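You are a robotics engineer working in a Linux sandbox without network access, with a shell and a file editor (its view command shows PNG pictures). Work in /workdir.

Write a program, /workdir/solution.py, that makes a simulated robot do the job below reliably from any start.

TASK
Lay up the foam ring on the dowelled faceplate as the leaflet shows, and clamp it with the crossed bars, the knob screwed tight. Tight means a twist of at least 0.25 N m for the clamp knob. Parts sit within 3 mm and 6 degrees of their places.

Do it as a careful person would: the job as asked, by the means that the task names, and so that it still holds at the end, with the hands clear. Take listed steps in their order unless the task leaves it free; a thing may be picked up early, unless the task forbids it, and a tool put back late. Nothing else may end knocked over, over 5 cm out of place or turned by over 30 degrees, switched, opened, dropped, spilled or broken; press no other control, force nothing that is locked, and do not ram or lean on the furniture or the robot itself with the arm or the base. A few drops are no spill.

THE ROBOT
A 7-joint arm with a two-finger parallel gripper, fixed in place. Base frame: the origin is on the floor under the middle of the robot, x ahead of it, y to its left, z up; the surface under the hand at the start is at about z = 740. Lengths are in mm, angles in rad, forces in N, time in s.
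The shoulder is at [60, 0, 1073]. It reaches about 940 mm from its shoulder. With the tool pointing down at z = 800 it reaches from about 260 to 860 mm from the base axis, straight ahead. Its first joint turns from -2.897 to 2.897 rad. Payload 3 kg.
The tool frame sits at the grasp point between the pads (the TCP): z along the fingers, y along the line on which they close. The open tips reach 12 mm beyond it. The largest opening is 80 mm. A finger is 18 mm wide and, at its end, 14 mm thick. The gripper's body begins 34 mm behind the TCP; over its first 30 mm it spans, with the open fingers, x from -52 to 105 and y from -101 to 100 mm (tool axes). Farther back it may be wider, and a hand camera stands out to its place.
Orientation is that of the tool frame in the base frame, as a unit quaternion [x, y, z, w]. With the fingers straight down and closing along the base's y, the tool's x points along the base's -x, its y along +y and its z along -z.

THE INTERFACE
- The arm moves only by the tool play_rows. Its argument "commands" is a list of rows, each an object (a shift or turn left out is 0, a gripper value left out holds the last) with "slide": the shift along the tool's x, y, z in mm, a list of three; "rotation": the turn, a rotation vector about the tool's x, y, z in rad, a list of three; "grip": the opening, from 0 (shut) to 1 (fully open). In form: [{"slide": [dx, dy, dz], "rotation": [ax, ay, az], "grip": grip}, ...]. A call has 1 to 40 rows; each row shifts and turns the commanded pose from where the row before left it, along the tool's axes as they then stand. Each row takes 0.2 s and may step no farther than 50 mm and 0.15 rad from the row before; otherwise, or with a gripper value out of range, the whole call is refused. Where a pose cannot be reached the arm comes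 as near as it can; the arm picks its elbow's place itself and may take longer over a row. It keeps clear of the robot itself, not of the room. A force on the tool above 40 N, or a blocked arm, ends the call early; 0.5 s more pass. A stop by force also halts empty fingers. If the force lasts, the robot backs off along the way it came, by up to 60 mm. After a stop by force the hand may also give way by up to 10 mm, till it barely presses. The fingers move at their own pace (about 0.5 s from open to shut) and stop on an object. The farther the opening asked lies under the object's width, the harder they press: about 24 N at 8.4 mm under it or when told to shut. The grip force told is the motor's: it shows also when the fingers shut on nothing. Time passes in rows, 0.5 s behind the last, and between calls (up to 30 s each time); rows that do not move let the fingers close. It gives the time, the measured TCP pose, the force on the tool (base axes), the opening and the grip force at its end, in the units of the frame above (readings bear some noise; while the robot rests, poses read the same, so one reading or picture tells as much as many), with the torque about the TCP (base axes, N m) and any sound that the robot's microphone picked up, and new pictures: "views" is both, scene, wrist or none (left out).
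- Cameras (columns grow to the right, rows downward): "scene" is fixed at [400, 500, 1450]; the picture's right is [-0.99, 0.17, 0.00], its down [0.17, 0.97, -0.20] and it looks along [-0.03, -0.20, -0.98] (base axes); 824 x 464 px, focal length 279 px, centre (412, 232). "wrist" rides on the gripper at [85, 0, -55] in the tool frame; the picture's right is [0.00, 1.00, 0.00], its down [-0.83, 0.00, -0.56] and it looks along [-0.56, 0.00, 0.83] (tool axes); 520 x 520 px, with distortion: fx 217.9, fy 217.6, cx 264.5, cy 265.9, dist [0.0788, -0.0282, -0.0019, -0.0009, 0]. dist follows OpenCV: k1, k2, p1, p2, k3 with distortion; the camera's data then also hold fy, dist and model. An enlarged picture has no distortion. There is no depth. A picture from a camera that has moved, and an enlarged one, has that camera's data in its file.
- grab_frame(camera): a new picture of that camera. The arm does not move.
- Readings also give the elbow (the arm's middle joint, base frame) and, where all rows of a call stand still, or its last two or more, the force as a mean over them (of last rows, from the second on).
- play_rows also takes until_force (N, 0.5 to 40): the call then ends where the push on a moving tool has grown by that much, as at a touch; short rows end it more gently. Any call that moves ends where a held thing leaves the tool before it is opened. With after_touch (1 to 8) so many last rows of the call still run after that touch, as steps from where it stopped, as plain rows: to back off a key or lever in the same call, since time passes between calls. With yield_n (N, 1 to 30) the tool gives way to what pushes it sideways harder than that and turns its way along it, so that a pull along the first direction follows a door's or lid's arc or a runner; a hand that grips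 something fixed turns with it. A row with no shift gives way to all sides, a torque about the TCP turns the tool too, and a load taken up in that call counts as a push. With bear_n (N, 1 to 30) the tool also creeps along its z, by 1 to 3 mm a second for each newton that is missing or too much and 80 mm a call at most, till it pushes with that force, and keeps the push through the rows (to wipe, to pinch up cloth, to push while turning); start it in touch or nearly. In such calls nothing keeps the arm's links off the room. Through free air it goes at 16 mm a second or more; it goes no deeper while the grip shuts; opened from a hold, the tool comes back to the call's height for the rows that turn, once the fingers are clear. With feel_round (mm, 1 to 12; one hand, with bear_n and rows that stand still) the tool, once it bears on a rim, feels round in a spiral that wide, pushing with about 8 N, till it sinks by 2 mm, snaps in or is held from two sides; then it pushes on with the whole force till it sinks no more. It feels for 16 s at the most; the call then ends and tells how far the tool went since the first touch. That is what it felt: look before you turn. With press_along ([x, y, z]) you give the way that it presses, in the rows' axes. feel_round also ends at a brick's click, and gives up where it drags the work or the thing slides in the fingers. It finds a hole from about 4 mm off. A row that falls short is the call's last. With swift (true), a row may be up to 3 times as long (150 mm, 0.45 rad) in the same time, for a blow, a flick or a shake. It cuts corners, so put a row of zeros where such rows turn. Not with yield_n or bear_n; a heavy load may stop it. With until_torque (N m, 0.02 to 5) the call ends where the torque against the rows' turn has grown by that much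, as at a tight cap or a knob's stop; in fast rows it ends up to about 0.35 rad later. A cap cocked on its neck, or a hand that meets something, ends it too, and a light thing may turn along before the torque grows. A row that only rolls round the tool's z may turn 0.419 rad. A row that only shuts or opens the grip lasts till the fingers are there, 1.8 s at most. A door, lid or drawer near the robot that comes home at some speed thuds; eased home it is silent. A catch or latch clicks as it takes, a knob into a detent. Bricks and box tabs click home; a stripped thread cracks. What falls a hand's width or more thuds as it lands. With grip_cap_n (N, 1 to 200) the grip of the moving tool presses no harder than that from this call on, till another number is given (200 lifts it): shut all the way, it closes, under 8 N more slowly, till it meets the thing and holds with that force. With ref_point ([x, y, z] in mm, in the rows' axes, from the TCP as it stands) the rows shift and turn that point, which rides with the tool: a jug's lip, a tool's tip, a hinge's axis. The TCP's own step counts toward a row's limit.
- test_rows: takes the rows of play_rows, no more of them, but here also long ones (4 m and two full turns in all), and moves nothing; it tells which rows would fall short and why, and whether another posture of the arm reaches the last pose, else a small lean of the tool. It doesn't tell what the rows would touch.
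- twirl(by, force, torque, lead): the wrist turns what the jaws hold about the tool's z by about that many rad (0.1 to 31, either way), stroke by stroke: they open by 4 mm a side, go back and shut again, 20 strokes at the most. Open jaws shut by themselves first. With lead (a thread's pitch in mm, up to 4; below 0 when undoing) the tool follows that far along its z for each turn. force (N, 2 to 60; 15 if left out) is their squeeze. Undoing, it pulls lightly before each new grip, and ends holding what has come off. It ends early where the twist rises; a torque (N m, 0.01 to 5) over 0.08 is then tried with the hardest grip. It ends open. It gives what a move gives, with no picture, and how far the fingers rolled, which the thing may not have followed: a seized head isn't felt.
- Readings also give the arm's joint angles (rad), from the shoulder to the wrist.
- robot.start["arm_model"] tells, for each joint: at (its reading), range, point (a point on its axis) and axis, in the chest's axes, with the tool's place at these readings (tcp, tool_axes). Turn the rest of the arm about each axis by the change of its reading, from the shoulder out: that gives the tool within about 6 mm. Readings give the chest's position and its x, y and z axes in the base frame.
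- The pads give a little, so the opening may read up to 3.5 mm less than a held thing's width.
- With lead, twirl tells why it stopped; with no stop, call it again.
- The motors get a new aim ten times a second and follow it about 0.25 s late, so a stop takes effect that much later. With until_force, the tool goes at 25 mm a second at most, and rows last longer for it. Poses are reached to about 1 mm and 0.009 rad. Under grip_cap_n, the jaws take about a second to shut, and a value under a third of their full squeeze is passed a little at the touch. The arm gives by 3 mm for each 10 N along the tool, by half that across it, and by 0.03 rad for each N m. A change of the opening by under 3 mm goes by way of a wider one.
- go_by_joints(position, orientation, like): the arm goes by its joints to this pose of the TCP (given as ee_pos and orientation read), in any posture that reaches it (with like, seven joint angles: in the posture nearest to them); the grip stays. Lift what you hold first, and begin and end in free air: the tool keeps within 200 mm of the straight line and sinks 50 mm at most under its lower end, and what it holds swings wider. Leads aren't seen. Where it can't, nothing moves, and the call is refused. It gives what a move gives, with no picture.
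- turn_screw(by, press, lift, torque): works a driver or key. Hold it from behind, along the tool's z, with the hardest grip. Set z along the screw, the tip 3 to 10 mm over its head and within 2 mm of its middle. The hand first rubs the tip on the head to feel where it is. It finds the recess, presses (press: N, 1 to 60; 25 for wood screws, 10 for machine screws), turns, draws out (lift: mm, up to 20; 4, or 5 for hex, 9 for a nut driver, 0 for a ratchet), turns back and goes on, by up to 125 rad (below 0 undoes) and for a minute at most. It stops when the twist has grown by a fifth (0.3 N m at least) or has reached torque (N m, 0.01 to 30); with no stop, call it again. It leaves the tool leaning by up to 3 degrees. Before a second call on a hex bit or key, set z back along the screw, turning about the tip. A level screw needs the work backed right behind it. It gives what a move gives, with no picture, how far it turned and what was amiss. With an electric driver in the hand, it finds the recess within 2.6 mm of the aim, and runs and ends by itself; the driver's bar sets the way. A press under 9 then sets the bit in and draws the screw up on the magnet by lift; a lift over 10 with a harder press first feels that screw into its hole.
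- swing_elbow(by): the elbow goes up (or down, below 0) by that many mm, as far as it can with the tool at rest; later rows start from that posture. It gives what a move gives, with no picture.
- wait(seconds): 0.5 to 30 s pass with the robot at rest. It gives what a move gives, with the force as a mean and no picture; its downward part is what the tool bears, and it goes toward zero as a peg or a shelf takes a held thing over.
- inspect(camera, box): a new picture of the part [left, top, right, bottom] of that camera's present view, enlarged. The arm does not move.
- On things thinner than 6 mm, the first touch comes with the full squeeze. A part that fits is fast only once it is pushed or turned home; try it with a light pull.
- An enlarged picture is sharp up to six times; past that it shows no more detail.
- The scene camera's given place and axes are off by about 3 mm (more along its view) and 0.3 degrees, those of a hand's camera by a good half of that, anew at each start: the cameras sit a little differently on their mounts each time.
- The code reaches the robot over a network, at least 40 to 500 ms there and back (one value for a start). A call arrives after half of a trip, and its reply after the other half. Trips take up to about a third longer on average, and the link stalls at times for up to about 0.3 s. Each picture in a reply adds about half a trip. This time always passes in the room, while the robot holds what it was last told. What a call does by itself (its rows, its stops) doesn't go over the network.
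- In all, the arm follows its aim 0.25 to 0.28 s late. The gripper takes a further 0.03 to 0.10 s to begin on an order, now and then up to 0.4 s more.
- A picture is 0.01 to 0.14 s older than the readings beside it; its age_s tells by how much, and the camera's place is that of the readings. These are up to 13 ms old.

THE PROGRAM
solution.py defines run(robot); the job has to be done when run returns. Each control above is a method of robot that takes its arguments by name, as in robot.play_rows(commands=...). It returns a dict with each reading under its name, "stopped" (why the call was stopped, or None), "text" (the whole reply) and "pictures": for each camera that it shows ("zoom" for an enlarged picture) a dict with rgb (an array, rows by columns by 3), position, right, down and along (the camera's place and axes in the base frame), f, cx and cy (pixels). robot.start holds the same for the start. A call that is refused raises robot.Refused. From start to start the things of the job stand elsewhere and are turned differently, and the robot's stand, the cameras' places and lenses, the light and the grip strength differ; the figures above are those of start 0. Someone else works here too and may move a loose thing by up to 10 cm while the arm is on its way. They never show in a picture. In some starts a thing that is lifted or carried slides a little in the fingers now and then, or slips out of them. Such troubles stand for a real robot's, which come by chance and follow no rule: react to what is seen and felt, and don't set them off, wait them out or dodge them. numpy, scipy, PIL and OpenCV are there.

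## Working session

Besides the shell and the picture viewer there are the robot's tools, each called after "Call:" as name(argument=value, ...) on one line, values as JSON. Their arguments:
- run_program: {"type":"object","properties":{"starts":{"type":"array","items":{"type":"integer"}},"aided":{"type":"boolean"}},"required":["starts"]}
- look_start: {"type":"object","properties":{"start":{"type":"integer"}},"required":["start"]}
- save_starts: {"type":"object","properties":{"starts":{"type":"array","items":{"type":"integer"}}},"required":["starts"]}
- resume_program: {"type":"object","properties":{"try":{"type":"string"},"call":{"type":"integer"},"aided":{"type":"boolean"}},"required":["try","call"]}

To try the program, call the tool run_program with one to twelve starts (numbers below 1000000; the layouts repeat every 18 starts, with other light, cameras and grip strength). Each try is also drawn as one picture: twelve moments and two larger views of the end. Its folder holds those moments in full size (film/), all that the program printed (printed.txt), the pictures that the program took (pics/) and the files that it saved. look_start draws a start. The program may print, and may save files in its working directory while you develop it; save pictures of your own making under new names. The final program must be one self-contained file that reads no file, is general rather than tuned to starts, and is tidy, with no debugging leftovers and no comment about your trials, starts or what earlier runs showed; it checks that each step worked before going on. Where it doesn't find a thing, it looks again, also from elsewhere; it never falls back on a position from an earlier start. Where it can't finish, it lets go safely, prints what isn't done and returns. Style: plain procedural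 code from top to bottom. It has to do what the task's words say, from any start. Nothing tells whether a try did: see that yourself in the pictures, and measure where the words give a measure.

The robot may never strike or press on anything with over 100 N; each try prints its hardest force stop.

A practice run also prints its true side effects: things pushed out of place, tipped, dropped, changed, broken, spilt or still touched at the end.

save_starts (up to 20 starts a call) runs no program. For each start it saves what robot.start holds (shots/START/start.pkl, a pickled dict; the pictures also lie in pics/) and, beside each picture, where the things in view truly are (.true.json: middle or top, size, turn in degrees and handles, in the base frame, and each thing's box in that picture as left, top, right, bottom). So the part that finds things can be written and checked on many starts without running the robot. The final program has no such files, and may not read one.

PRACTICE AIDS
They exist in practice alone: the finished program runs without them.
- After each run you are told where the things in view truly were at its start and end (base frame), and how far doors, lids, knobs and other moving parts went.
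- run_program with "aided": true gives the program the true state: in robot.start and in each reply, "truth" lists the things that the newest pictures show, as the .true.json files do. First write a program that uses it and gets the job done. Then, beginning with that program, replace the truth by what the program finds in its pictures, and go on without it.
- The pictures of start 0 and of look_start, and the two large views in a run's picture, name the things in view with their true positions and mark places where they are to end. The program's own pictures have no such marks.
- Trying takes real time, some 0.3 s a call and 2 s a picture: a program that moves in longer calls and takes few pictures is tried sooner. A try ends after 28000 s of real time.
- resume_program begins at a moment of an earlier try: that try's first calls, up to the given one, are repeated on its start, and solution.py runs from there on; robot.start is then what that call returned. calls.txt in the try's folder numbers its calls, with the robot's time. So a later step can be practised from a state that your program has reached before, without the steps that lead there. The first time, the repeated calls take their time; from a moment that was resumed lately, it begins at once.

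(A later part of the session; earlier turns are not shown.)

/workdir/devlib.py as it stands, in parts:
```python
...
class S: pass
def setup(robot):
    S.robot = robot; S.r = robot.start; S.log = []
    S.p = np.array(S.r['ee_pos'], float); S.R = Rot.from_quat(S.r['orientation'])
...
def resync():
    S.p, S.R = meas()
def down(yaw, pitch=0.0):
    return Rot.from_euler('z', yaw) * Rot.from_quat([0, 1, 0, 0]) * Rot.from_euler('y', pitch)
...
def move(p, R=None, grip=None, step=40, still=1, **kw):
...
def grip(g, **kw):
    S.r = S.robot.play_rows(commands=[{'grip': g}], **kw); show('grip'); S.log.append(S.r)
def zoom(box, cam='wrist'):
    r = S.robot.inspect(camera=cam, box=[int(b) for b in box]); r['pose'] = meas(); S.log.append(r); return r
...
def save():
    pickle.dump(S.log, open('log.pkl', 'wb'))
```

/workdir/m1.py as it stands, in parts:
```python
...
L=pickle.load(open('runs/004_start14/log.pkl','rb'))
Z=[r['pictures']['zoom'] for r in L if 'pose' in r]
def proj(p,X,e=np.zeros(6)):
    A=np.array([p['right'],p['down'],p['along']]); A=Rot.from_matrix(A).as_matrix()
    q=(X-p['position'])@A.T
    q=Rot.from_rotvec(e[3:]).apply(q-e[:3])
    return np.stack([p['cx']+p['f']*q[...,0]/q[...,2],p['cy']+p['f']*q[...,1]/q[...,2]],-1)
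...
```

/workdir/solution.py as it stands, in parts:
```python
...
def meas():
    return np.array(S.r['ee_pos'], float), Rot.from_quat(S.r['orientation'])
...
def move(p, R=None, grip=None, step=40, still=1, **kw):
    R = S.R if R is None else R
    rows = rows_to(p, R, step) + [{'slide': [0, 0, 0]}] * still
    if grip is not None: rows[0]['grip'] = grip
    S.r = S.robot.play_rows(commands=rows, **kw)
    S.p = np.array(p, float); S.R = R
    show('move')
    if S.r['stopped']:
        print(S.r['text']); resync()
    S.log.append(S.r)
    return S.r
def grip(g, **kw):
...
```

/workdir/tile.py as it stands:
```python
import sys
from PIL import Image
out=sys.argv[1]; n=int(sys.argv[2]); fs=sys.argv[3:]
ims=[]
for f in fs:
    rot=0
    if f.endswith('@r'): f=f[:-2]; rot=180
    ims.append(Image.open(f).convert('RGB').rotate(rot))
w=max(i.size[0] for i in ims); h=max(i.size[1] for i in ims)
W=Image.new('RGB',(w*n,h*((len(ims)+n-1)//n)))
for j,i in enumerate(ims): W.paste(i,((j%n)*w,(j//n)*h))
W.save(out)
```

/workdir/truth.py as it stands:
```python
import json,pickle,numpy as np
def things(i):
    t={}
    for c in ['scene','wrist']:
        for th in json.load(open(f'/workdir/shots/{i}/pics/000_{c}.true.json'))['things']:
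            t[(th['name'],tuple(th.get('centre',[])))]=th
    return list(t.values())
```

View /workdir/pics/a.png

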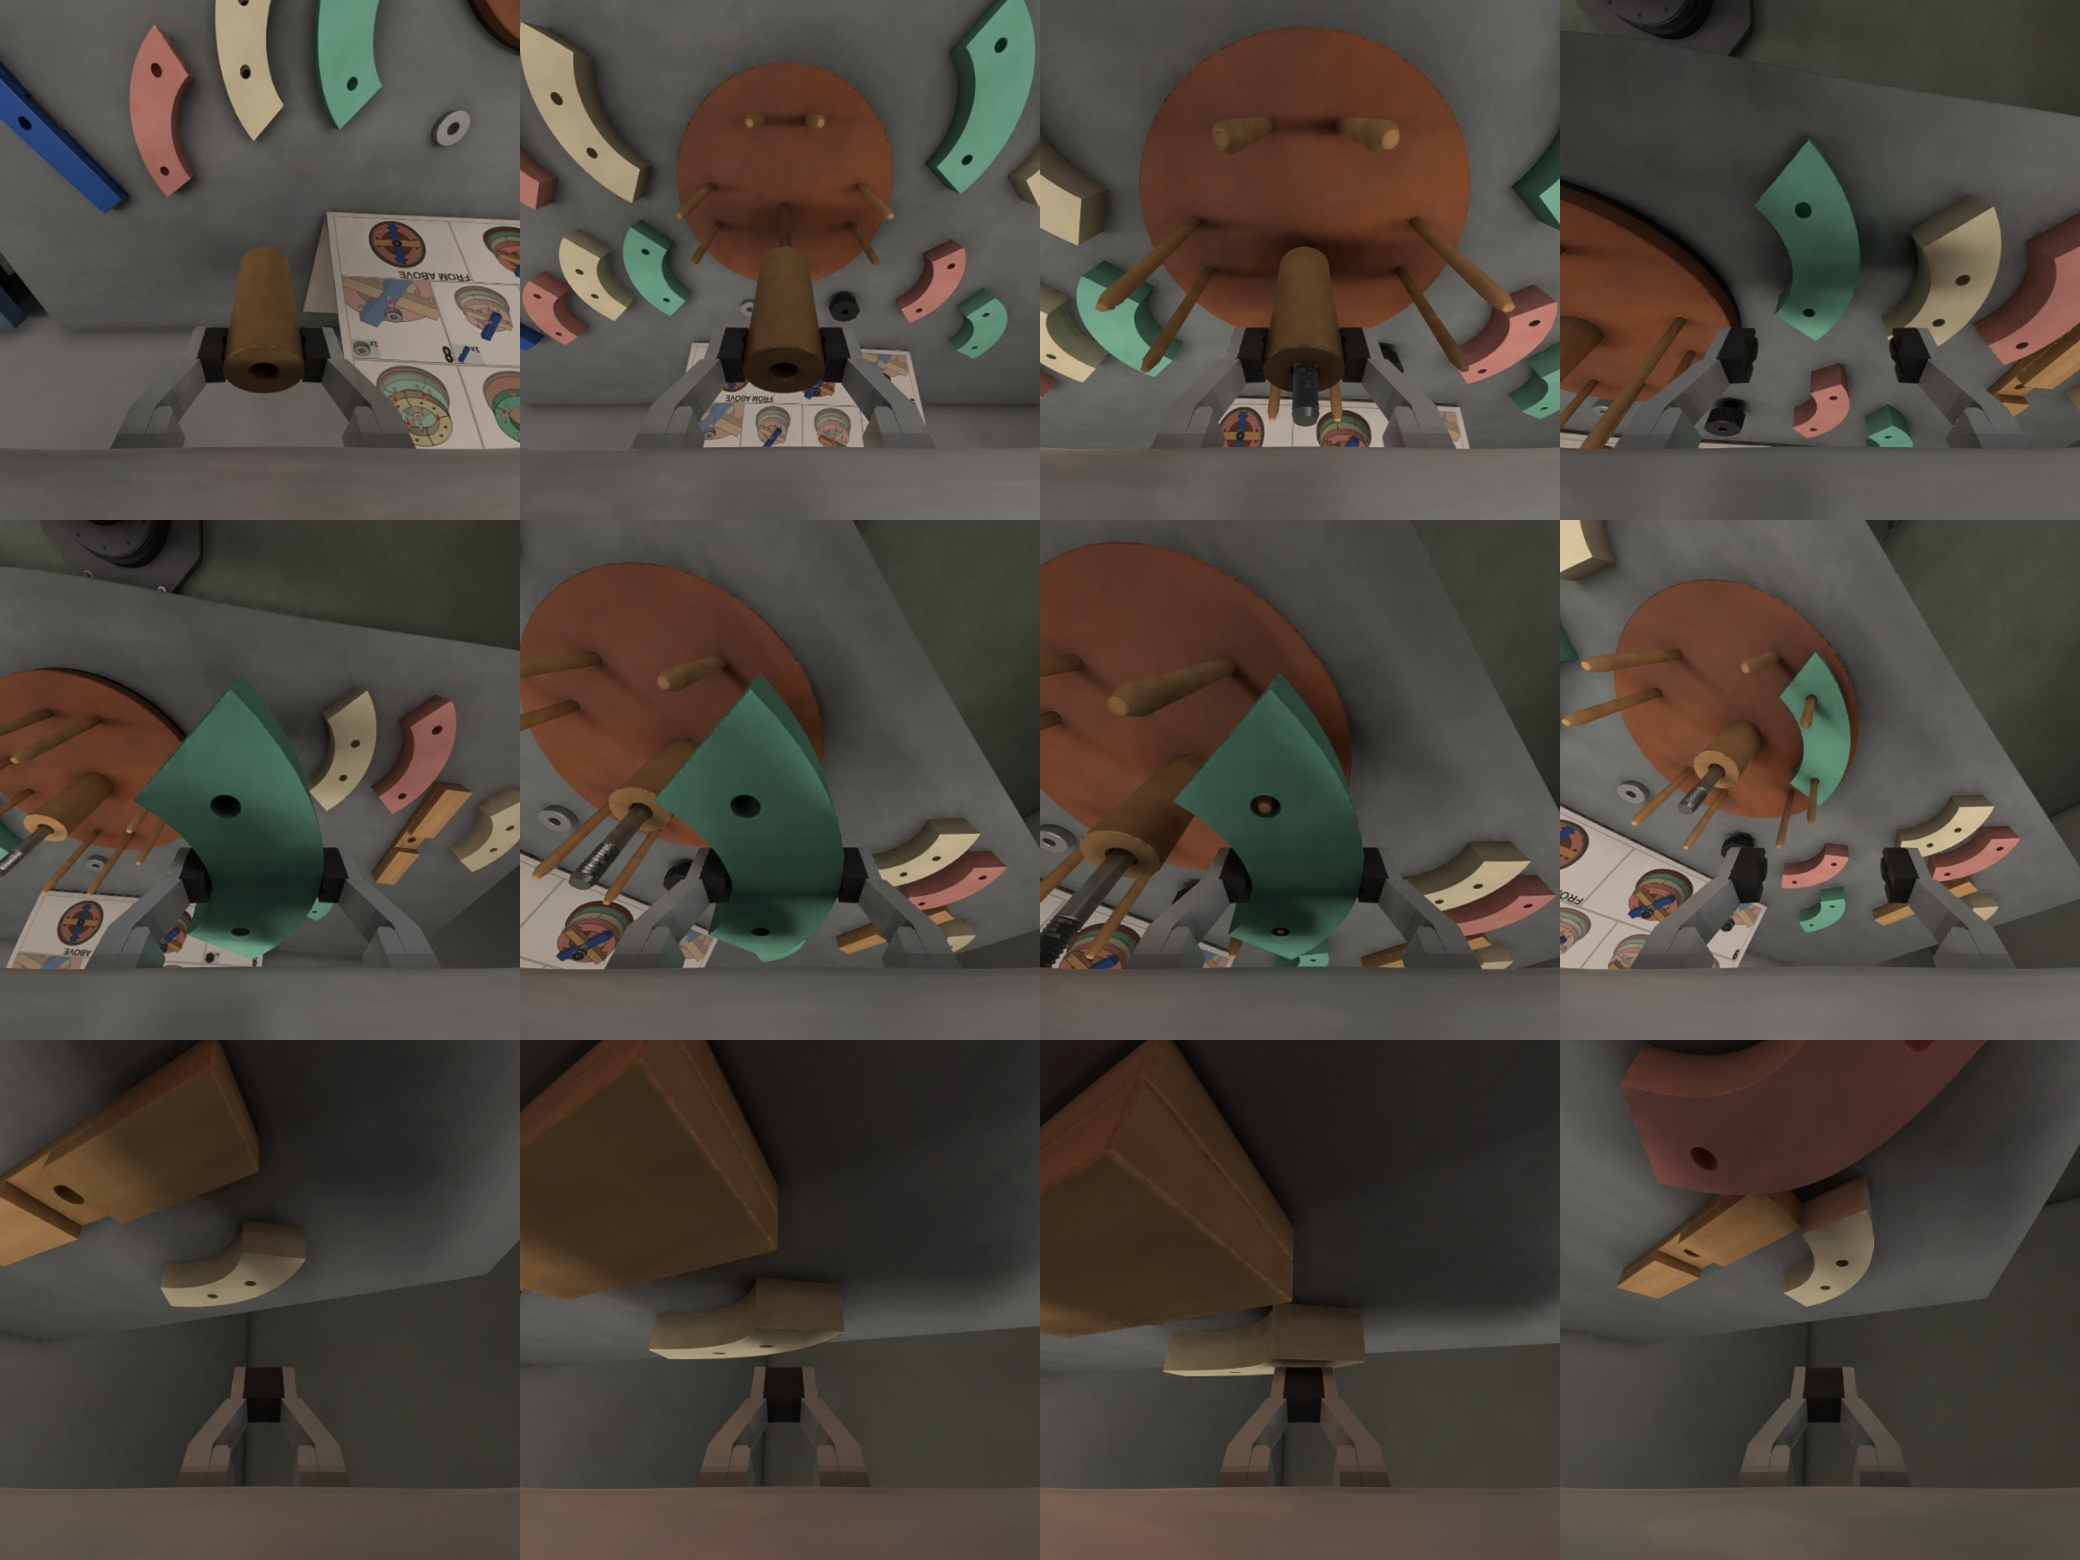

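View /workdir/pics/b.png

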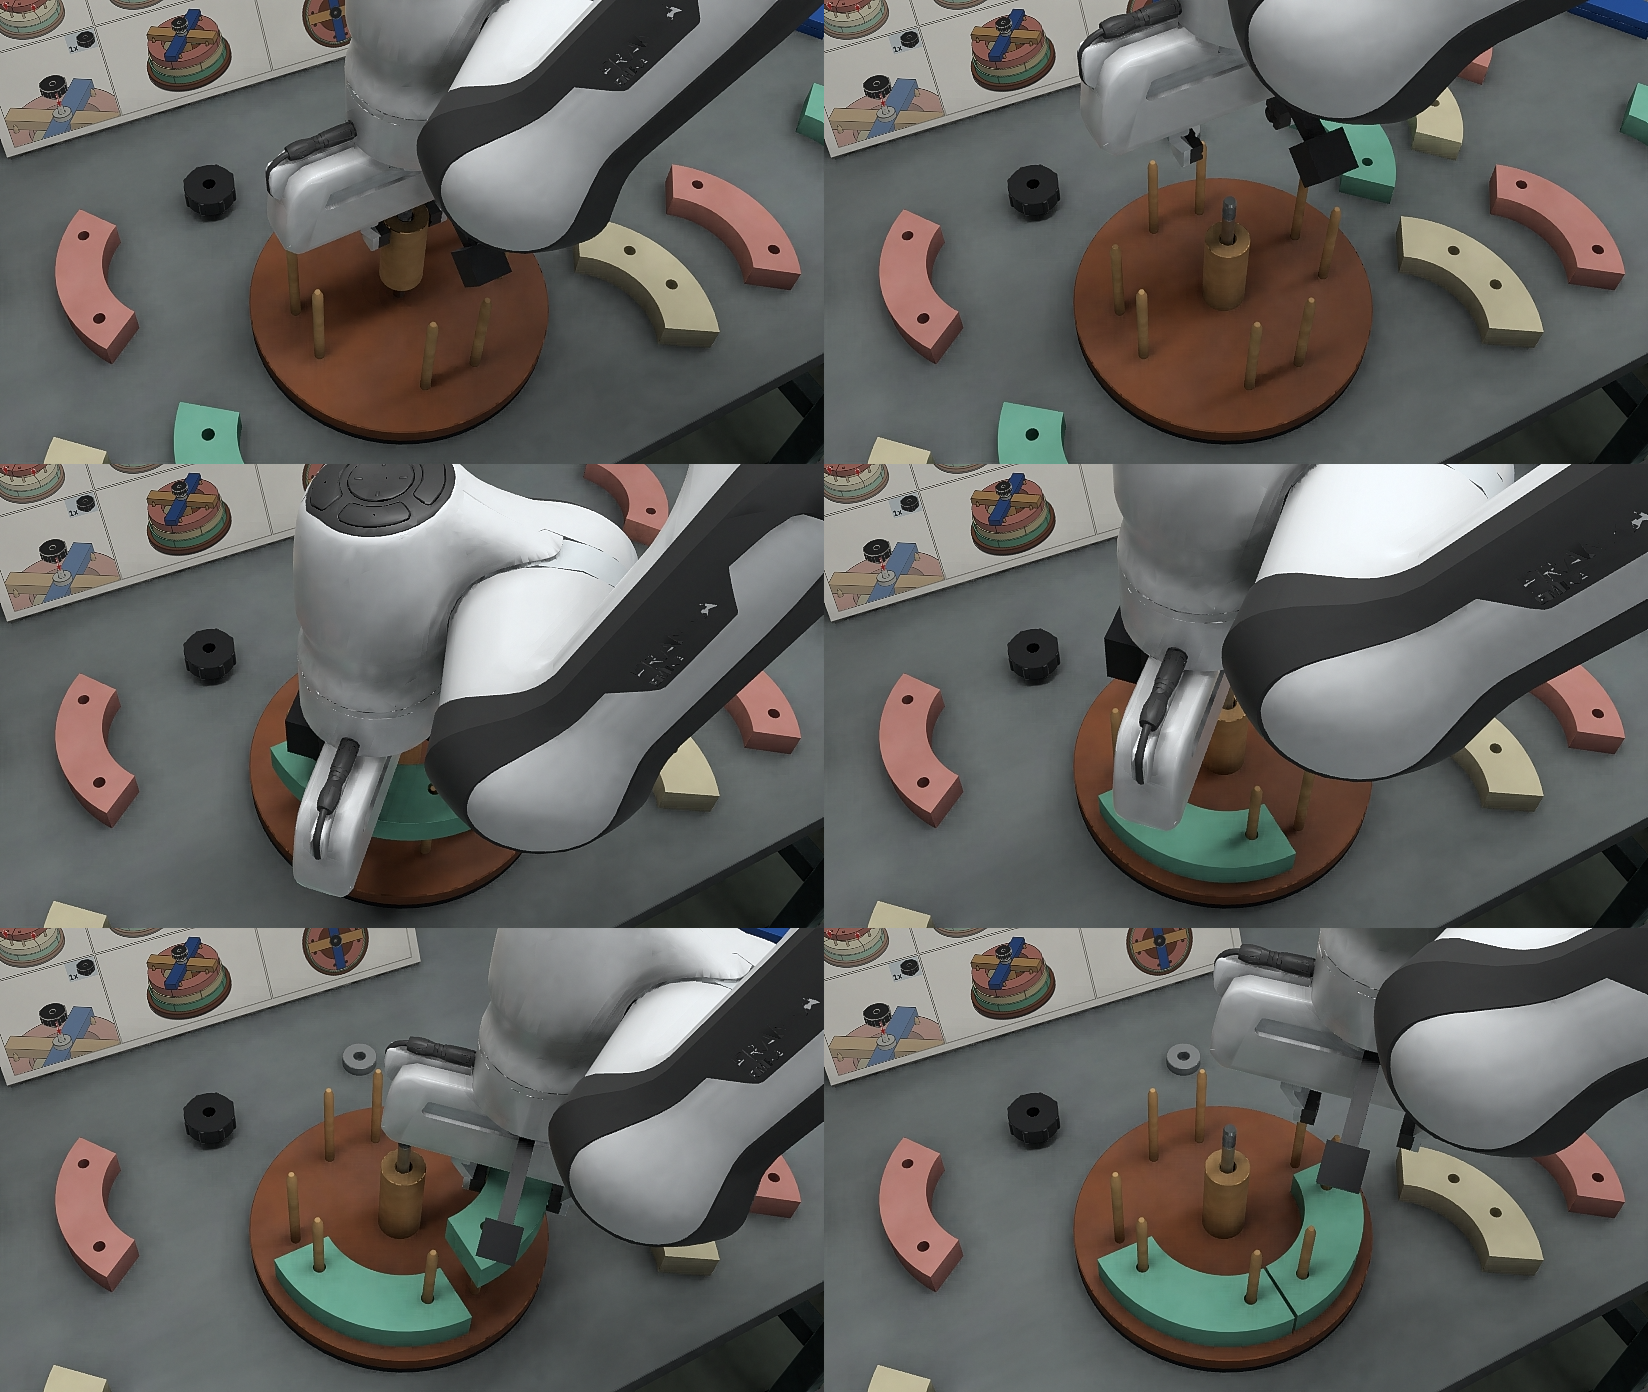

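```bash
cd /workdir; cat > m3.py <<'EOF'
import pickle,numpy as np,cv2
from truth import things
np.set_printoptions(precision=2,suppress=True,linewidth=200)
def proj(p,X):
    A=np.array([p['right'],p['down'],p['along']]); q=(X-p['position'])@A.T
    z=np.maximum(q[...,2],1); x=q[...,0]/z;y=q[...,1]/z
    if 'dist' in p:
        k1,k2,p1,p2,_=p['dist']; r2=x*x+y*y; g=1+k1*np.minimum(r2,2.5)+k2*np.minimum(r2,2.5)**2
        x,y=x*g+2*p1*x*y+p2*(r2+2*x*x),y*g+p1*(r2+2*y*y)+2*p2*x*y
    return np.stack([p['cx']+p['f']*x,p['cy']+p.get('fy',p['f'])*y],-1)
yaws={0:0,1:45,2:-45,3:0,4:0,5:0,6:-45,7:0,8:0,9:45,10:45,11:-45,12:-90,13:45,14:0,15:0,16:-45,17:45}
ims=[];stats={}
for i in range(18):
    d=pickle.load(open(f'shots/{i}/start.pkl','rb')); p=d['pictures']['scene']
    a=np.radians(yaws[i]); R=np.array([[np.cos(a),np.sin(a)],[-np.sin(a),np.cos(a)]])
    X,Y=np.meshgrid(np.arange(1100,100,-4.),np.arange(1000,-500,-4.),indexing='ij')
    W=np.dstack([np.dstack([X,Y])@R,np.full(X.shape,740.)])
    uv=proj(p,W).astype(np.float32); im=cv2.remap(p['rgb'],uv[...,0],uv[...,1],cv2.INTER_LINEAR)
    for x in range(200,1100,100): im[(1100-x)//4,::6]=255
    for y in range(-400,1000,200): im[::6,(1000-y)//4]=255
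    cv2.putText(im,str(i),(5,15),0,0.5,(255,255,0)); ims.append(im)
    for cam in('scene','wrist'):
        p=d['pictures'][cam]; lg=np.log(p['rgb'].astype(float)+3)
        T=things(i); pts=np.array([t['centre'] for t in T]); 
        rs=np.random.RandomState(0); w=rs.dirichlet(np.ones(16)*0.15,600)@pts; w[:,2]=740
        uv=proj(p,w).astype(int); ok=(uv>=0).all(1)&(uv[:,0]<lg.shape[1])&(uv[:,1]<min(440,lg.shape[0])); 
        ref=np.median(lg[uv[ok,1],uv[ok,0]],0); stats.setdefault(('table',cam),[]).append([ref[0]-ref[1],ref[2]-ref[1],ref.mean()])
        for t in T:
            a=np.radians(t['yaw']); c=np.array(t['centre'],float); c[2]=t['foot_top_z'][1]
            off={'foam':(0,8),'clamp':(60,0),'prop':(11,0),'washer':(11,0)}[t['name'].split()[1]]
            c[:2]+=np.array([[np.cos(a),-np.sin(a)],[np.sin(a),np.cos(a)]])@off
            u,v=np.round(proj(p,c)).astype(int)
            if 0<=u<lg.shape[1] and 0<=v<(320 if cam=='wrist' else 464):
                q=lg[v,u]-ref; stats.setdefault((t['name'].split()[0],cam),[]).append([q[0]-q[1],q[2]-q[1],q.mean()])
for k in sorted(stats):
    s=np.array(stats[k]); print(k,len(s),'r-g',np.percentile(s[:,0],[3,10,50,90,97]),'b-g',np.percentile(s[:,1],[3,10,50,90,97]),'L',np.percentile(s[:,2],[3,10,50,90,97]))
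cv2.imwrite('pics/a.png',np.vstack([np.hstack(ims[k*3:k*3+3]) for k in range(6)])[...,::-1])
EOF
python3 m3.py
```

```text
('blue', 'scene') 18 r-g [-0.86 -0.86 -0.73 -0.5  -0.41] b-g [0.4  0.53 0.63 0.77 0.79] L [-0.24 -0.21 -0.    0.16  0.35]
('blue', 'wrist') 5 r-g [-0.78 -0.77 -0.61 -0.45 -0.43] b-g [0.47 0.48 0.63 0.7  0.73] L [-0.17 -0.17  0.03  0.27  0.29]
('centre', 'scene') 18 r-g [-0.16 -0.12 -0.02  0.15  0.2 ] b-g [-0.5  -0.36 -0.23 -0.08  0.01] L [-0.49 -0.3   0.34  0.56  0.57]
('centre', 'wrist') 5 r-g [-0.14 -0.11 -0.05  0.06  0.1 ] b-g [-0.34 -0.33 -0.25 -0.08 -0.06] L [0.41 0.42 0.45 0.55 0.58]
('cream', 'scene') 72 r-g [-0.28 -0.22 -0.15 -0.06 -0.01] b-g [-0.15 -0.15 -0.09  0.08  0.22] L [0.54 0.56 0.66 0.76 0.81]
('cream', 'wrist') 31 r-g [-0.3  -0.29 -0.2  -0.1  -0.  ] b-g [-0.16 -0.15 -0.1   0.14  0.15] L [0.49 0.52 0.72 0.81 0.86]
('green', 'scene') 72 r-g [-0.67 -0.65 -0.58 -0.5  -0.47] b-g [-0.12 -0.11 -0.06  0.11  0.18] L [0.24 0.36 0.46 0.56 0.6 ]
('green', 'wrist') 34 r-g [-0.72 -0.7  -0.63 -0.53 -0.52] b-g [-0.13 -0.1  -0.07  0.17  0.17] L [0.32 0.38 0.47 0.61 0.62]
('pink', 'scene') 72 r-g [-0.11  0.07  0.14  0.24  0.3 ] b-g [-0.06 -0.04  0.01  0.17  0.19] L [0.24 0.32 0.44 0.55 0.58]
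('pink', 'wrist') 26 r-g [0.   0.02 0.1  0.23 0.29] b-g [-0.06 -0.04  0.04  0.24  0.24] L [0.27 0.41 0.48 0.61 0.63]
('plain', 'scene') 18 r-g [-0.1  -0.06  0.02  0.1   0.14] b-g [-0.38 -0.36 -0.31 -0.12 -0.09] L [0.16 0.18 0.31 0.45 0.46]
('plain', 'wrist') 3 r-g [-0.08 -0.08 -0.06  0.01  0.02] b-g [-0.33 -0.31 -0.2  -0.12 -0.1 ] L [0.31 0.32 0.36 0.41 0.42]
('table', 'scene') 18 r-g [0.1  0.11 0.2  0.3  0.31] b-g [-0.28 -0.26 -0.09 -0.03 -0.  ] L [4.39 4.48 4.58 4.74 4.85]
('table', 'wrist') 18 r-g [0.07 0.13 0.29 0.34 0.36] b-g [-0.34 -0.31 -0.14 -0.04  0.  ] L [4.35 4.41 4.51 4.69 4.71]
('thick', 'scene') 18 r-g [-0.31 -0.29 -0.21 -0.13 -0.11] b-g [0.02 0.03 0.08 0.18 0.24] L [-0.44 -0.09  0.22  0.63  0.7 ]
('thick', 'wrist') 9 r-g [-0.34 -0.34 -0.26 -0.11 -0.07] b-g [0.01 0.01 0.07 0.29 0.3 ] L [0.19 0.21 0.31 0.43 0.44]
```

View /workdir/pics/a.png

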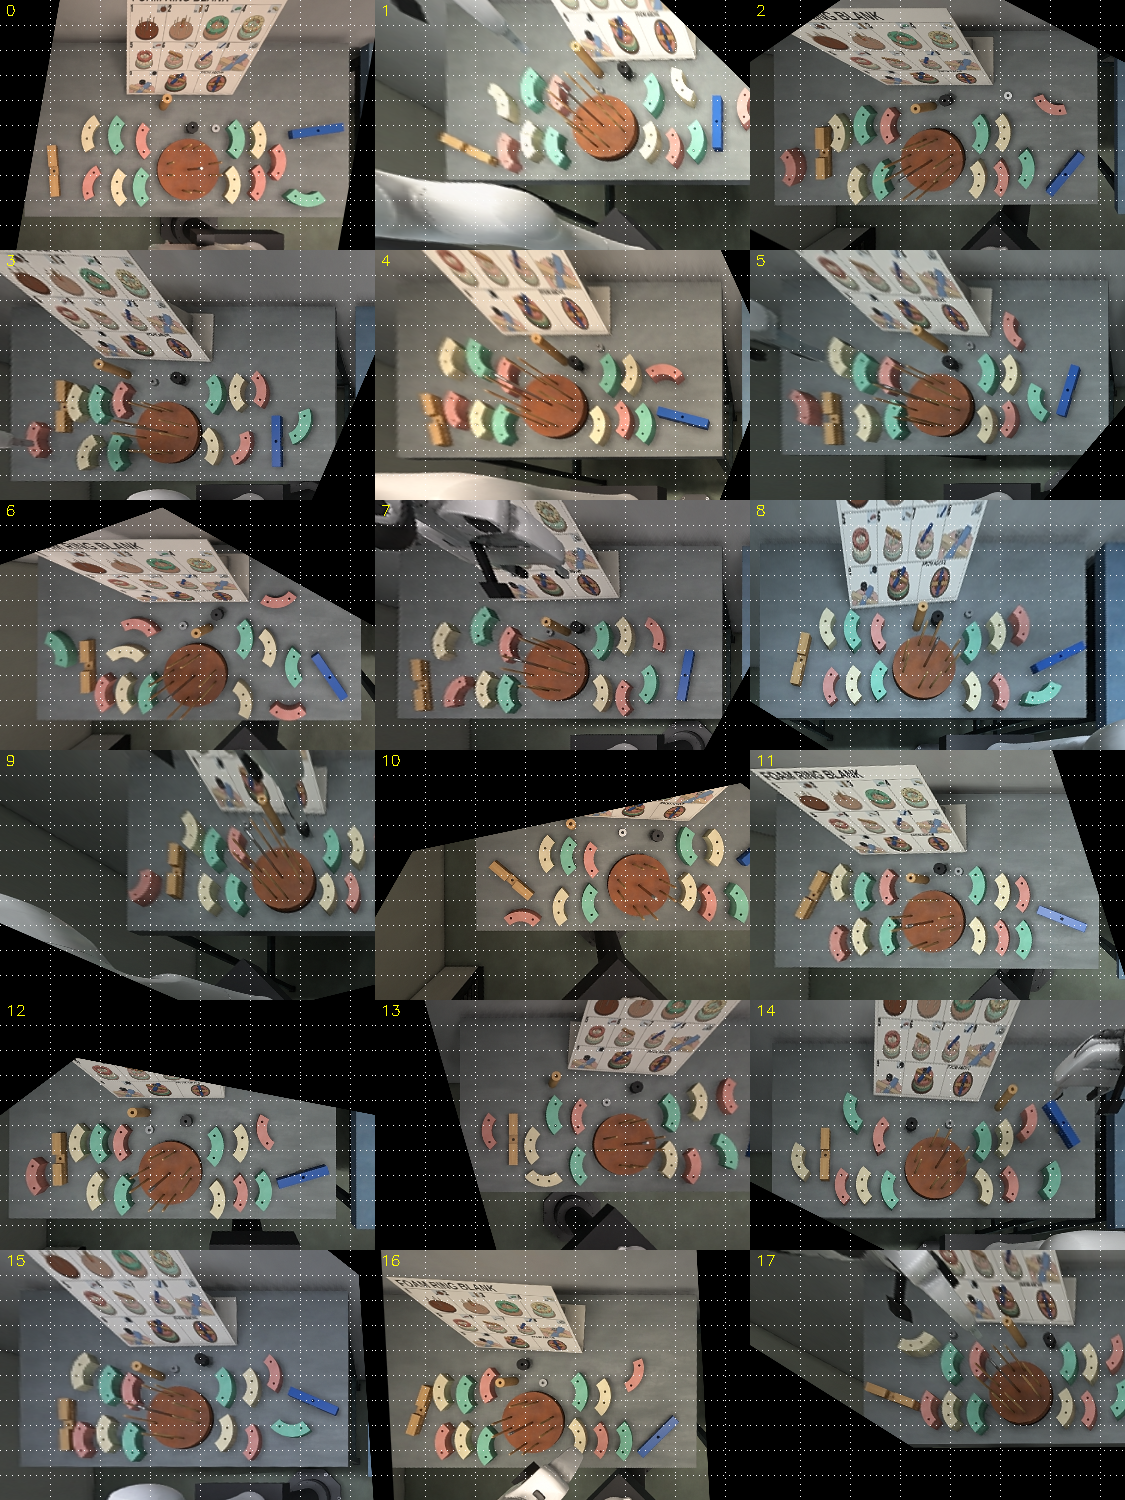

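```bash
cd /workdir; python3 - <<'EOF'
import pickle,numpy as np,cv2
np.set_printoptions(precision=0,suppress=True)
L=pickle.load(open('runs/003_start14/log.pkl','rb'))
a=L[0]['pictures']['zoom']; b=L[1]['pictures']['wrist']
def ray(p,uv):
    K=np.array([[p['f'],0,p['cx']],[0,p.get('fy',p['f']),p['cy']],[0,0,1]])
    x=cv2.undistortPoints(np.array([[uv]],float),K,p.get('dist'))[0,0]
    d=x[0]*p['right']+x[1]*p['down']+p['along']; return p['position'],d/np.linalg.norm(d)
for u,v in (((599,33),(139,423)),((651,332),(163,198)),((263,447),(441,208))):
    rs=[ray(a,u),ray(b,v)]; M=[np.eye(3)-np.outer(d,d) for o,d in rs]
    print(np.linalg.solve(sum(M),sum(m@o for m,(o,d) in zip(M,rs))))
EOF
cat devlib.py > solution.py; cat >> solution.py <<'EOF'
C = np.array([420.35, 259.4])
def sceneshot():
    zoom([380, 195, 480, 290], 'scene')
def run(robot):
    setup(robot)
    move([674.8, 0.4, 900], down(0)); move([674.8, 0.4, 808], step=25); grip(0)
    move([674.8, 0.4, 975]); move([*C, 975]); move([*C, 957])
    move([*C, 860], step=10, until_force=5); grip(0.7); move([*C, 960])
    for o, a, b, off in (((474.8, 692.85), -1.21, 90, 36), ((598.5, -241.6), 32.18, 0, 38)):
        a = np.radians(a); b = np.radians(b); g = np.array(o) + off * np.array([np.cos(a), np.sin(a)])
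        move([*g, 960], down(a), grip=0.6); move([*g, 860], views='wrist'); move([*g, 790]); move([*g, 757], step=10, until_force=5); grip(0)
        move([*g, 930]); t = C + off * np.array([np.cos(b), np.sin(b)])
        move([*t, 930], down(b)); move([*t, 905], views='wrist')
        move([*t, 853], step=2, until_force=5, views='wrist')
        grip(0.55); move([*t, 930], views='wrist'); sceneshot()
    g = np.array([603.1, 200.8])
    move([*g, 930], down(0), grip=0.6); move([*g, 830], views='wrist'); move([*g, 775]); move([*g, 753.5], step=3, until_force=5); grip(0)
    move([*g, 930]); move([*C, 930]); move([*C, 902], views='wrist'); move([*C, 866], step=2, until_force=5, views='wrist'); grip(0.55); move([*C, 930], views='wrist')
    g = np.array([588.95, 354.6])
    move([*g, 930], down(0), grip=0.8); move([*g, 830], views='wrist'); move([*g, 785]); move([*g, 760], step=5, until_force=5); grip(0)
    move([*g, 930]); move([*C, 930]); move([*C, 909], views='wrist'); zoom([170, 250, 360, 440]); move([*C, 880], step=1, until_force=4, views='wrist'); sceneshot()
    for i in range(3):
        S.r = robot.twirl(by=25, force=15, torque=0.4, lead=1.5); print(S.r['text']); print(list(S.r.keys()))
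        robot.grab_frame(camera='wrist'); sceneshot()
    resync(); move(S.p + [0, 0, 80], views='wrist')
    save()
EOF
```

```text
[ 833.   82. 1005.]
[721.  67. 710.]
[726. 507. 737.]
```

Call:
run_program(starts=[14])

```text
start 14: the program ran to its end; ended at 122 s after 65 calls; force stops 1, the hardest at 49 N; side effects: blank plate was pushed out of place; picture: runs/007_start14/film.png
truly, at the start (base frame, mm): green foam segment middle [332.0, 441.0, 752.0], turned 8.0 degrees; green foam segment middle [635.0, 586.0, 752.0], turned 14.0 degrees; green foam segment middle [372.0, -192.0, 752.0], turned 172.0 degrees; green foam segment middle [523.0, 77.0, 752.0], turned -179.0 degrees; cream foam segment middle [349.0, 541.0, 752.0], turned 2.0 degrees; cream foam segment middle [442.0, 790.0, 752.0], turned 11.0 degrees; cream foam segment middle [346.0, 71.0, 752.0], turned -167.0 degrees; cream foam segment middle [535.0, -10.0, 752.0], turned 179.0 degrees; pink foam segment middle [346.0, 625.0, 752.0], turned 4.0 degrees; pink foam segment middle [545.0, 476.0, 752.0], turned -9.0 degrees; pink foam segment middle [357.0, -31.0, 752.0], turned -172.0 degrees; pink foam segment middle [598.0, -104.0, 752.0], turned 169.0 degrees; centre prop middle [674.0, 1.0, 777.0], turned 117.0 degrees; plain clamp bar middle [474.0, 694.0, 750.0], turned -1.0 degrees; blue clamp bar middle [598.0, -241.0, 750.0], turned -148.0 degrees; thick washer middle [602.0, 201.0, 745.0], turned -126.0 degrees
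truly, at the end (base frame, mm): green foam segment middle [332.0, 441.0, 752.0], turned 8.0 degrees; green foam segment middle [635.0, 586.0, 752.0], turned 14.0 degrees; green foam segment middle [372.0, -192.0, 752.0], turned 172.0 degrees; green foam segment middle [542.0, 56.0, 752.0], turned -172.0 degrees; cream foam segment middle [349.0, 541.0, 752.0], turned 2.0 degrees; cream foam segment middle [442.0, 790.0, 752.0], turned 11.0 degrees; cream foam segment middle [347.0, 50.0, 752.0], turned 165.0 degrees; cream foam segment middle [535.0, -10.0, 752.0], turned 179.0 degrees; pink foam segment middle [346.0, 625.0, 752.0], turned 4.0 degrees; pink foam segment middle [545.0, 476.0, 752.0], turned -9.0 degrees; pink foam segment middle [357.0, -31.0, 752.0], turned -172.0 degrees; pink foam segment middle [598.0, -104.0, 752.0], turned 169.0 degrees; centre prop middle [430.0, 181.0, 799.0], turned 132.0 degrees; plain clamp bar middle [476.0, 691.0, 750.0], turned -2.0 degrees; blue clamp bar middle [428.0, 266.0, 840.0], turned -155.0 degrees; thick washer middle [601.0, 284.0, 745.0], turned -56.0 degrees
9 N
stopped in row 19: the force on the tool changed by as much as was asked; the commanded pose now lies on the row's line, as far along as the tool got
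t: 115.9
ee_pos: [418.6, 260.1, 891.7]
orientation: [0.865, -0.502, 0.0, -0.001]
force: [-0.4, -0.1, -0.8]
mean force: [-0.02, 0.18, -0.11]
ft_torque: [0.02, 0.01, -0.01]
opening: 0.0
grip_force: 16.2
joint angles: [-0.127, 0.026, 0.75, 2.59, -0.037, 0.531, -1.436]
elbow: [135.2, 48.0, 1387.8]
chest position: [-0.0, 0.0, 1072.8]
chest axes: [[1.0, 0.0, 0.0], [0.0, 1.0, 0.0], [0.0, 0.0, 1.0]]
heard: thud
stops so far: 1, the hardest at 49 N
fingers rolled: 1.047
strokes: 1
stopped: the grip shut on nothing
['stopped', 'text', 't', 'ee_pos', 'orientation', 'force', 'mean force', 'ft_torque', 'opening', 'grip_force', 'joint angles', 'elbow', 'chest position', 'chest axes', 'heard', 'stops so far', 'fingers rolled', 'strokes', 'pictures']
t: 118.1
ee_pos: [418.6, 260.1, 891.7]
orientation: [0.865, -0.502, 0.0, -0.001]
force: [0.7, 0.5, -1.0]
mean force: [-0.06, 0.07, -0.11]
ft_torque: [0.03, 0.01, -0.02]
opening: 0.0
grip_force: 16.3
joint angles: [-0.126, 0.026, 0.75, 2.59, -0.037, 0.531, -1.436]
elbow: [135.2, 48.0, 1387.8]
chest position: [-0.0, 0.0, 1072.8]
chest axes: [[1.0, 0.0, 0.0], [0.0, 1.0, 0.0], [0.0, 0.0, 1.0]]
stops so far: 1, the hardest at 49 N
fingers rolled: 0.0
strokes: 0
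stopped: the jaws are shut, and hold nothing
['stopped', 'text', 't', 'ee_pos', 'orientation', 'force', 'mean force', 'ft_torque', 'opening', 'grip_force', 'joint angles', 'elbow', 'chest position', 'chest axes', 'stops so far', 'fingers rolled', 'strokes', 'pictures']
t: 120.4
ee_pos: [418.6, 260.1, 891.7]
orientation: [0.865, -0.502, 0.0, -0.001]
force: [-0.6, 0.8, -0.1]
mean force: [0.29, 0.12, 0.17]
ft_torque: [0.02, 0.0, 0.03]
opening: 0.0
grip_force: 15.9
joint angles: [-0.126, 0.026, 0.75, 2.59, -0.037, 0.531, -1.436]
elbow: [135.2, 48.0, 1387.8]
chest position: [-0.0, 0.0, 1072.8]
chest axes: [[1.0, 0.0, 0.0], [0.0, 1.0, 0.0], [0.0, 0.0, 1.0]]
stops so far: 1, the hardest at 49 N
fingers rolled: 0.0
strokes: 0
stopped: the jaws are shut, and hold nothing
['stopped', 'text', 't', 'ee_pos', 'orientation', 'force', 'mean force', 'ft_torque', 'opening', 'grip_force', 'joint angles', 'elbow', 'chest position', 'chest axes', 'stops so far', 'fingers rolled', 'strokes', 'pictures']
move t 121.7 pos [418.5 260.5 971.7] err [-0.1  0.4  0. ] [ 0.0007 -0.0027 -0.    ] F [0.5, -0.8, 0.1] T [-0.03, -0.01, 0.0] op 0.0 15.9 None
```

```bash
cd /workdir; grep "^move\|^grip t\|heard" runs/007_start14/printed.txt | cut -c1-190 | sed 's/err \[[^]]*\] \[[^]]*\]//' | sed -n 7,52p | cut -c1-150; P=runs/007_start14/pics;  fs=($(ls $P/*wrist.png)); python3 tile.py pics/a.png 3 ${fs[@]:1:6} ${fs[@]:9:2} ${fs[@]:13:1}; python3 -c "
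from PIL import Image
i=Image.open('pics/a.png'); i.resize((1200,1200)).save('pics/a.png')"
```

```text
move t 14.7 pos [420.9 259.5 860.2]  F [0.5, 0.7, -0.5] T [0.0, 0.0, -0.01] op 33.6 33.0 None
grip t 15.6 pos [420.9 259.5 860.3]  F [-0.4, 0.0, -0.1] T [-0.01, -0.05, -0.03] op 56.4 0.1 None
move t 17.0 pos [421.7 259.7 960. ]  F [-0.4, -0.1, 0.0] T [0.01, -0.01, 0.01] op 56.4 0.0 None
move t 20.5 pos [504.6 666.6 960.2]  F [-0.5, 0.5, 0.7] T [0.02, 0.01, -0.05] op 48.5 0.1 None
move t 21.9 pos [504.8 667.4 860. ]  F [0.1, 0.5, 0.1] T [-0.01, 0.01, -0.01] op 48.5 0.1 None
move t 23.2 pos [504.7 665.9 789.8]  F [0.5, -1.0, -0.5] T [0.02, 0.01, 0.01] op 48.5 0.1 None
move t 24.9 pos [506.7 665.  772.2]  F [1.1, -1.1, 1.7] T [0.04, 0.01, -0.02] op 48.4 0.1 stopped in row 4: the force on the tool changed by 
grip t 26.0 pos [506.6 665.2 772.3]  F [-0.5, -0.3, 0.8] T [0.02, 0.04, 0.03] op 0.0 22.1 None
move t 27.0 pos [506.  670.9 814. ]  F [-0.2, 0.7, 0.4] T [-0.04, 0.03, 0.0] op 0.0 22.4 None
move t 30.6 pos [414.1 280.5 816.8]  F [-3.9, 16.8, 4.1] T [-0.16, -0.42, -0.35] op 0.0 22.5 None
move t 31.4 pos [414.3 280.2 816.6]  F [0.5, 0.1, 1.2] T [-0.04, 0.03, 0.01] op 0.0 0.5 stopped in row 2: the force on the tool passed its li
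move t 32.1 pos [414.2 280.2 816.5]  F [-0.4, 1.0, -0.5] T [-0.01, -0.04, 0.0] op 0.0 0.1 stopped in row 1: the force on the tool changed by 
grip t 33.1 pos [415.3 280.6 816.5]  F [-2.8, -0.6, 0.3] T [0.04, -0.15, -0.21] op 43.9 0.0 None
move t 34.5 pos [420.6 294.5 930.4]  F [0.0, 0.0, 0.3] T [0.0, 0.02, -0.01] op 43.9 0.1 None
move t 38.3 pos [ 631.3 -223.   957.1]  F [0.3, -1.0, -0.3] T [-0.02, 0.01, 0.01] op 48.1 0.1 None
move t 39.7 pos [ 632.1 -222.2  857.6]  F [0.1, -0.7, -0.1] T [-0.01, 0.02, 0.01] op 48.1 0.1 None
move t 40.9 pos [ 631.5 -220.4  787.4]  F [0.2, -0.5, 0.0] T [0.01, -0.01, -0.01] op 48.1 0.1 None
move t 43.0 pos [ 631.5 -221.   754.3]  F [0.0, 0.0, -0.7] T [-0.01, 0.0, -0.03] op 48.1 0.0 None
grip t 43.9 pos [ 631.5 -221.   754.2]  F [0.4, 0.9, 1.0] T [0.02, 0.03, 0.0] op 33.4 33.0 None
move t 45.7 pos [ 631.1 -222.4  927.7]  F [0.0, 0.5, -1.5] T [-0.01, -0.02, 0.0] op 33.4 32.7 None
move t 49.1 pos [458.4 259.7 929.5]  F [0.2, -0.5, -0.2] T [0.01, 0.01, -0.02] op 33.4 32.9 None
move t 50.0 pos [459.  259.2 904.9]  F [-0.8, 0.3, -1.3] T [0.02, -0.04, 0.0] op 33.4 33.0 None
move t 55.5 pos [460.4 259.9 861. ]  F [-0.2, 0.4, -0.5] T [-0.01, -0.03, 0.0] op 33.4 32.9 stopped in row 25: the force on the tool changed by as muc
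grip t 56.5 pos [459.9 259.5 861.1]  F [-0.3, 0.2, 0.2] T [-0.01, -0.03, 0.0] op 44.3 0.0 None
move t 57.7 pos [457.  259.5 929.5]  F [0.5, -0.3, 0.0] T [-0.02, 0.0, 0.06] op 44.3 0.1 None
move t 59.5 pos [603.  200.4 930.6]  F [-0.4, -0.5, -0.7] T [-0.02, -0.01, -0.02] op 48.3 0.1 None
move t 60.9 pos [601.8 201.  830.9]  F [0.7, -0.4, -0.5] T [0.01, 0.03, 0.02] op 48.3 0.0 None
move t 62.1 pos [603.  200.7 775.6]  F [-0.7, -0.1, 0.2] T [0.01, 0.02, -0.01] op 48.3 0.1 None
move t 64.4 pos [603.6 200.2 754.3]  F [0.8, 0.5, -0.6] T [-0.03, 0.01, 0.01] op 48.3 0.0 None
grip t 65.9 pos [603.7 200.2 754.3]  F [0.0, 0.3, -0.1] T [0.0, 0.04, -0.03] op 30.7 33.4 None
move t 67.7 pos [601.7 200.3 931.2]  F [-0.1, 0.4, -0.1] T [-0.01, 0.01, 0.02] op 30.7 33.4 None
move t 69.4 pos [418.4 259.9 929.9]  F [-0.2, 1.5, -0.9] T [0.02, 0.0, 0.02] op 30.7 32.5 None
move t 70.4 pos [418.3 260.1 902.1]  F [-0.5, -0.4, 0.2] T [0.02, 0.01, 0.01] op 30.7 32.8 None
move t 73.9 pos [420.5 259.5 878.4]  F [0.4, 0.1, -0.3] T [0.01, 0.0, 0.02] op 30.6 32.8 stopped in row 15: the force on the tool changed by as muc
grip t 74.9 pos [420.  258.4 878.3]  F [-0.3, 0.3, 0.6] T [0.01, 0.0, 0.02] op 43.7 0.0 None
move t 76.0 pos [419.4 260.  929.6]  F [-0.4, 0.4, -0.2] T [-0.01, 0.03, 0.01] op 43.7 0.1 None
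move t 77.8 pos [588.  354.2 930.7]  F [-0.4, 0.4, -0.1] T [0.03, -0.01, -0.02] op 63.7 0.0 None
move t 79.2 pos [587.8 353.9 830.4]  F [0.4, 0.9, 0.9] T [0.0, 0.0, -0.04] op 63.7 0.2 None
move t 80.4 pos [588.4 353.2 784.9]  F [0.0, 0.2, 0.0] T [0.0, 0.0, -0.04] op 63.7 0.0 None
move t 82.1 pos [588.2 353.5 760. ]  F [0.2, 0.0, -0.5] T [-0.04, 0.03, -0.02] op 63.7 0.0 None
grip t 83.6 pos [588.2 353.5 760.2]  F [0.5, -0.2, -0.1] T [0.04, -0.02, -0.03] op 43.2 32.8 None
move t 85.3 pos [588.7 353.7 931.8]  F [0.0, 0.1, -0.6] T [-0.02, 0.02, 0.01] op 43.2 33.0 None
move t 87.1 pos [419.  259.4 929.3]  F [-0.6, 0.0, -0.6] T [-0.03, -0.01, 0.0] op 43.2 33.4 None
move t 88.1 pos [419.  258.7 908.9]  F [0.4, 0.2, 0.1] T [0.02, 0.01, 0.04] op 43.2 32.9 None
move t 92.5 pos [420.3 259.5 894. ]  F [0.5, 0.4, -0.2] T [-0.03, 0.02, 0.04] op 43.2 33.0 stopped in row 19: the force on the tool changed by as m
heard: thud
```

View /workdir/pics/a.png

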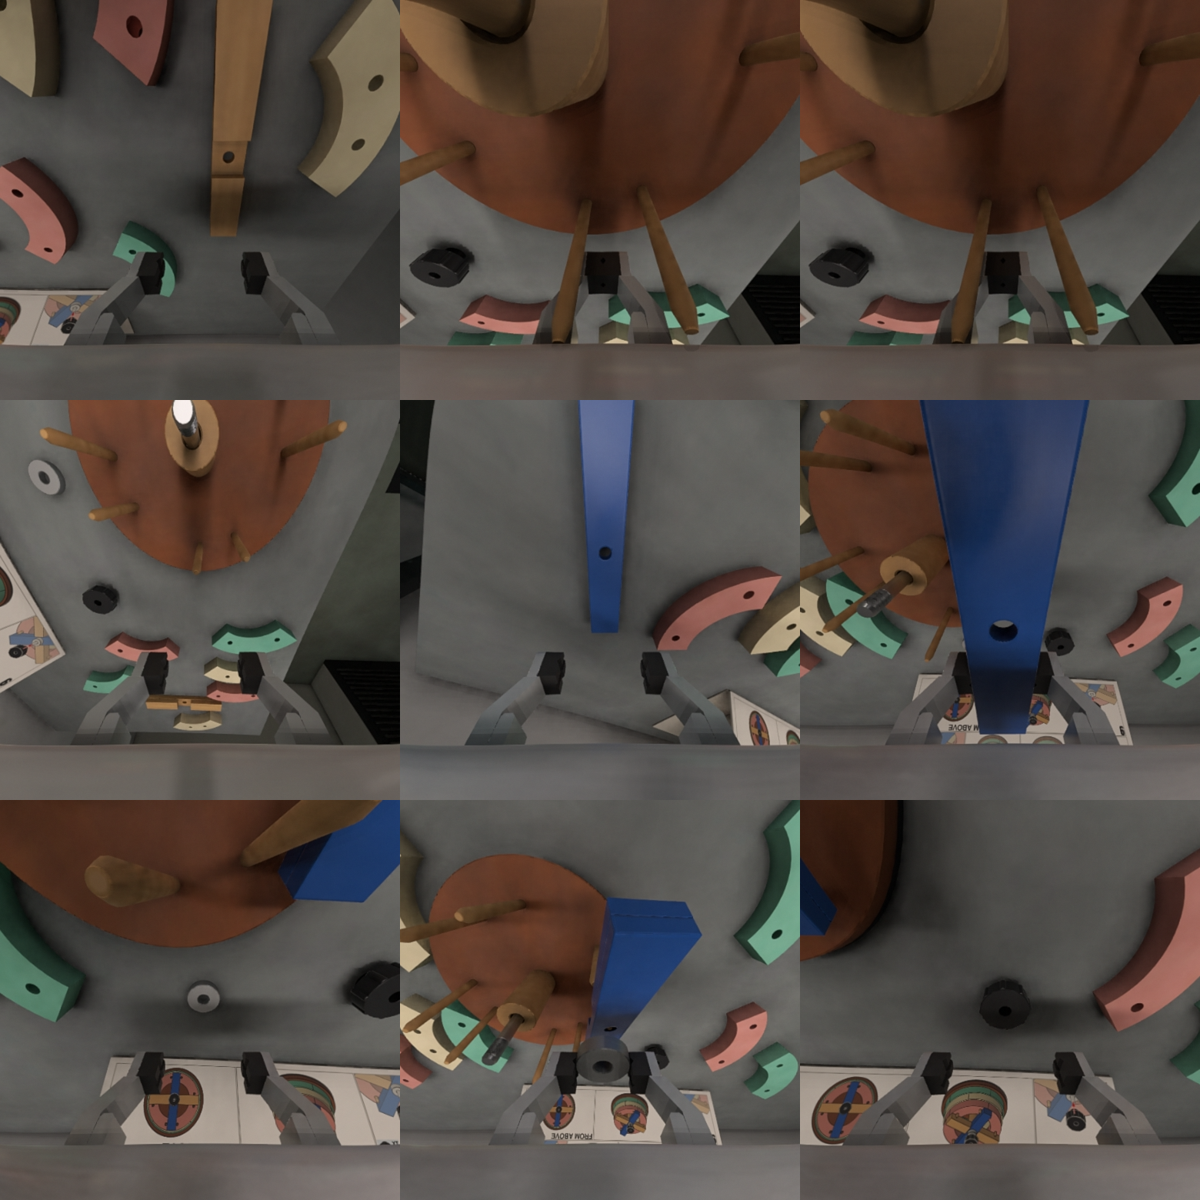

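```bash
cd /workdir; python3 - <<'EOF'
s=open('solution.py').read()
s=s.replace("-1.21, 90, 36","-1.21, 90, -36")
s=s.replace("    S.log.append(S.r)\n    return S.r","    elif np.linalg.norm(meas()[0]-S.p)>4: raise RuntimeError(S.r['text'])\n    S.log.append(S.r)\n    return S.r")
s=s.replace("move([*g, 960], down(a), grip=0.6)","move([*g, 930], down(a), grip=0.6)")
s=s.replace("print(S.r['text']); print(list(S.r.keys()))","print({k:S.r[k] for k in S.r if k not in ('text','pictures','chest axes','chest position','elbow')})")
open('solution.py','w').write(s)
EOF
```

```text
(no output)
```

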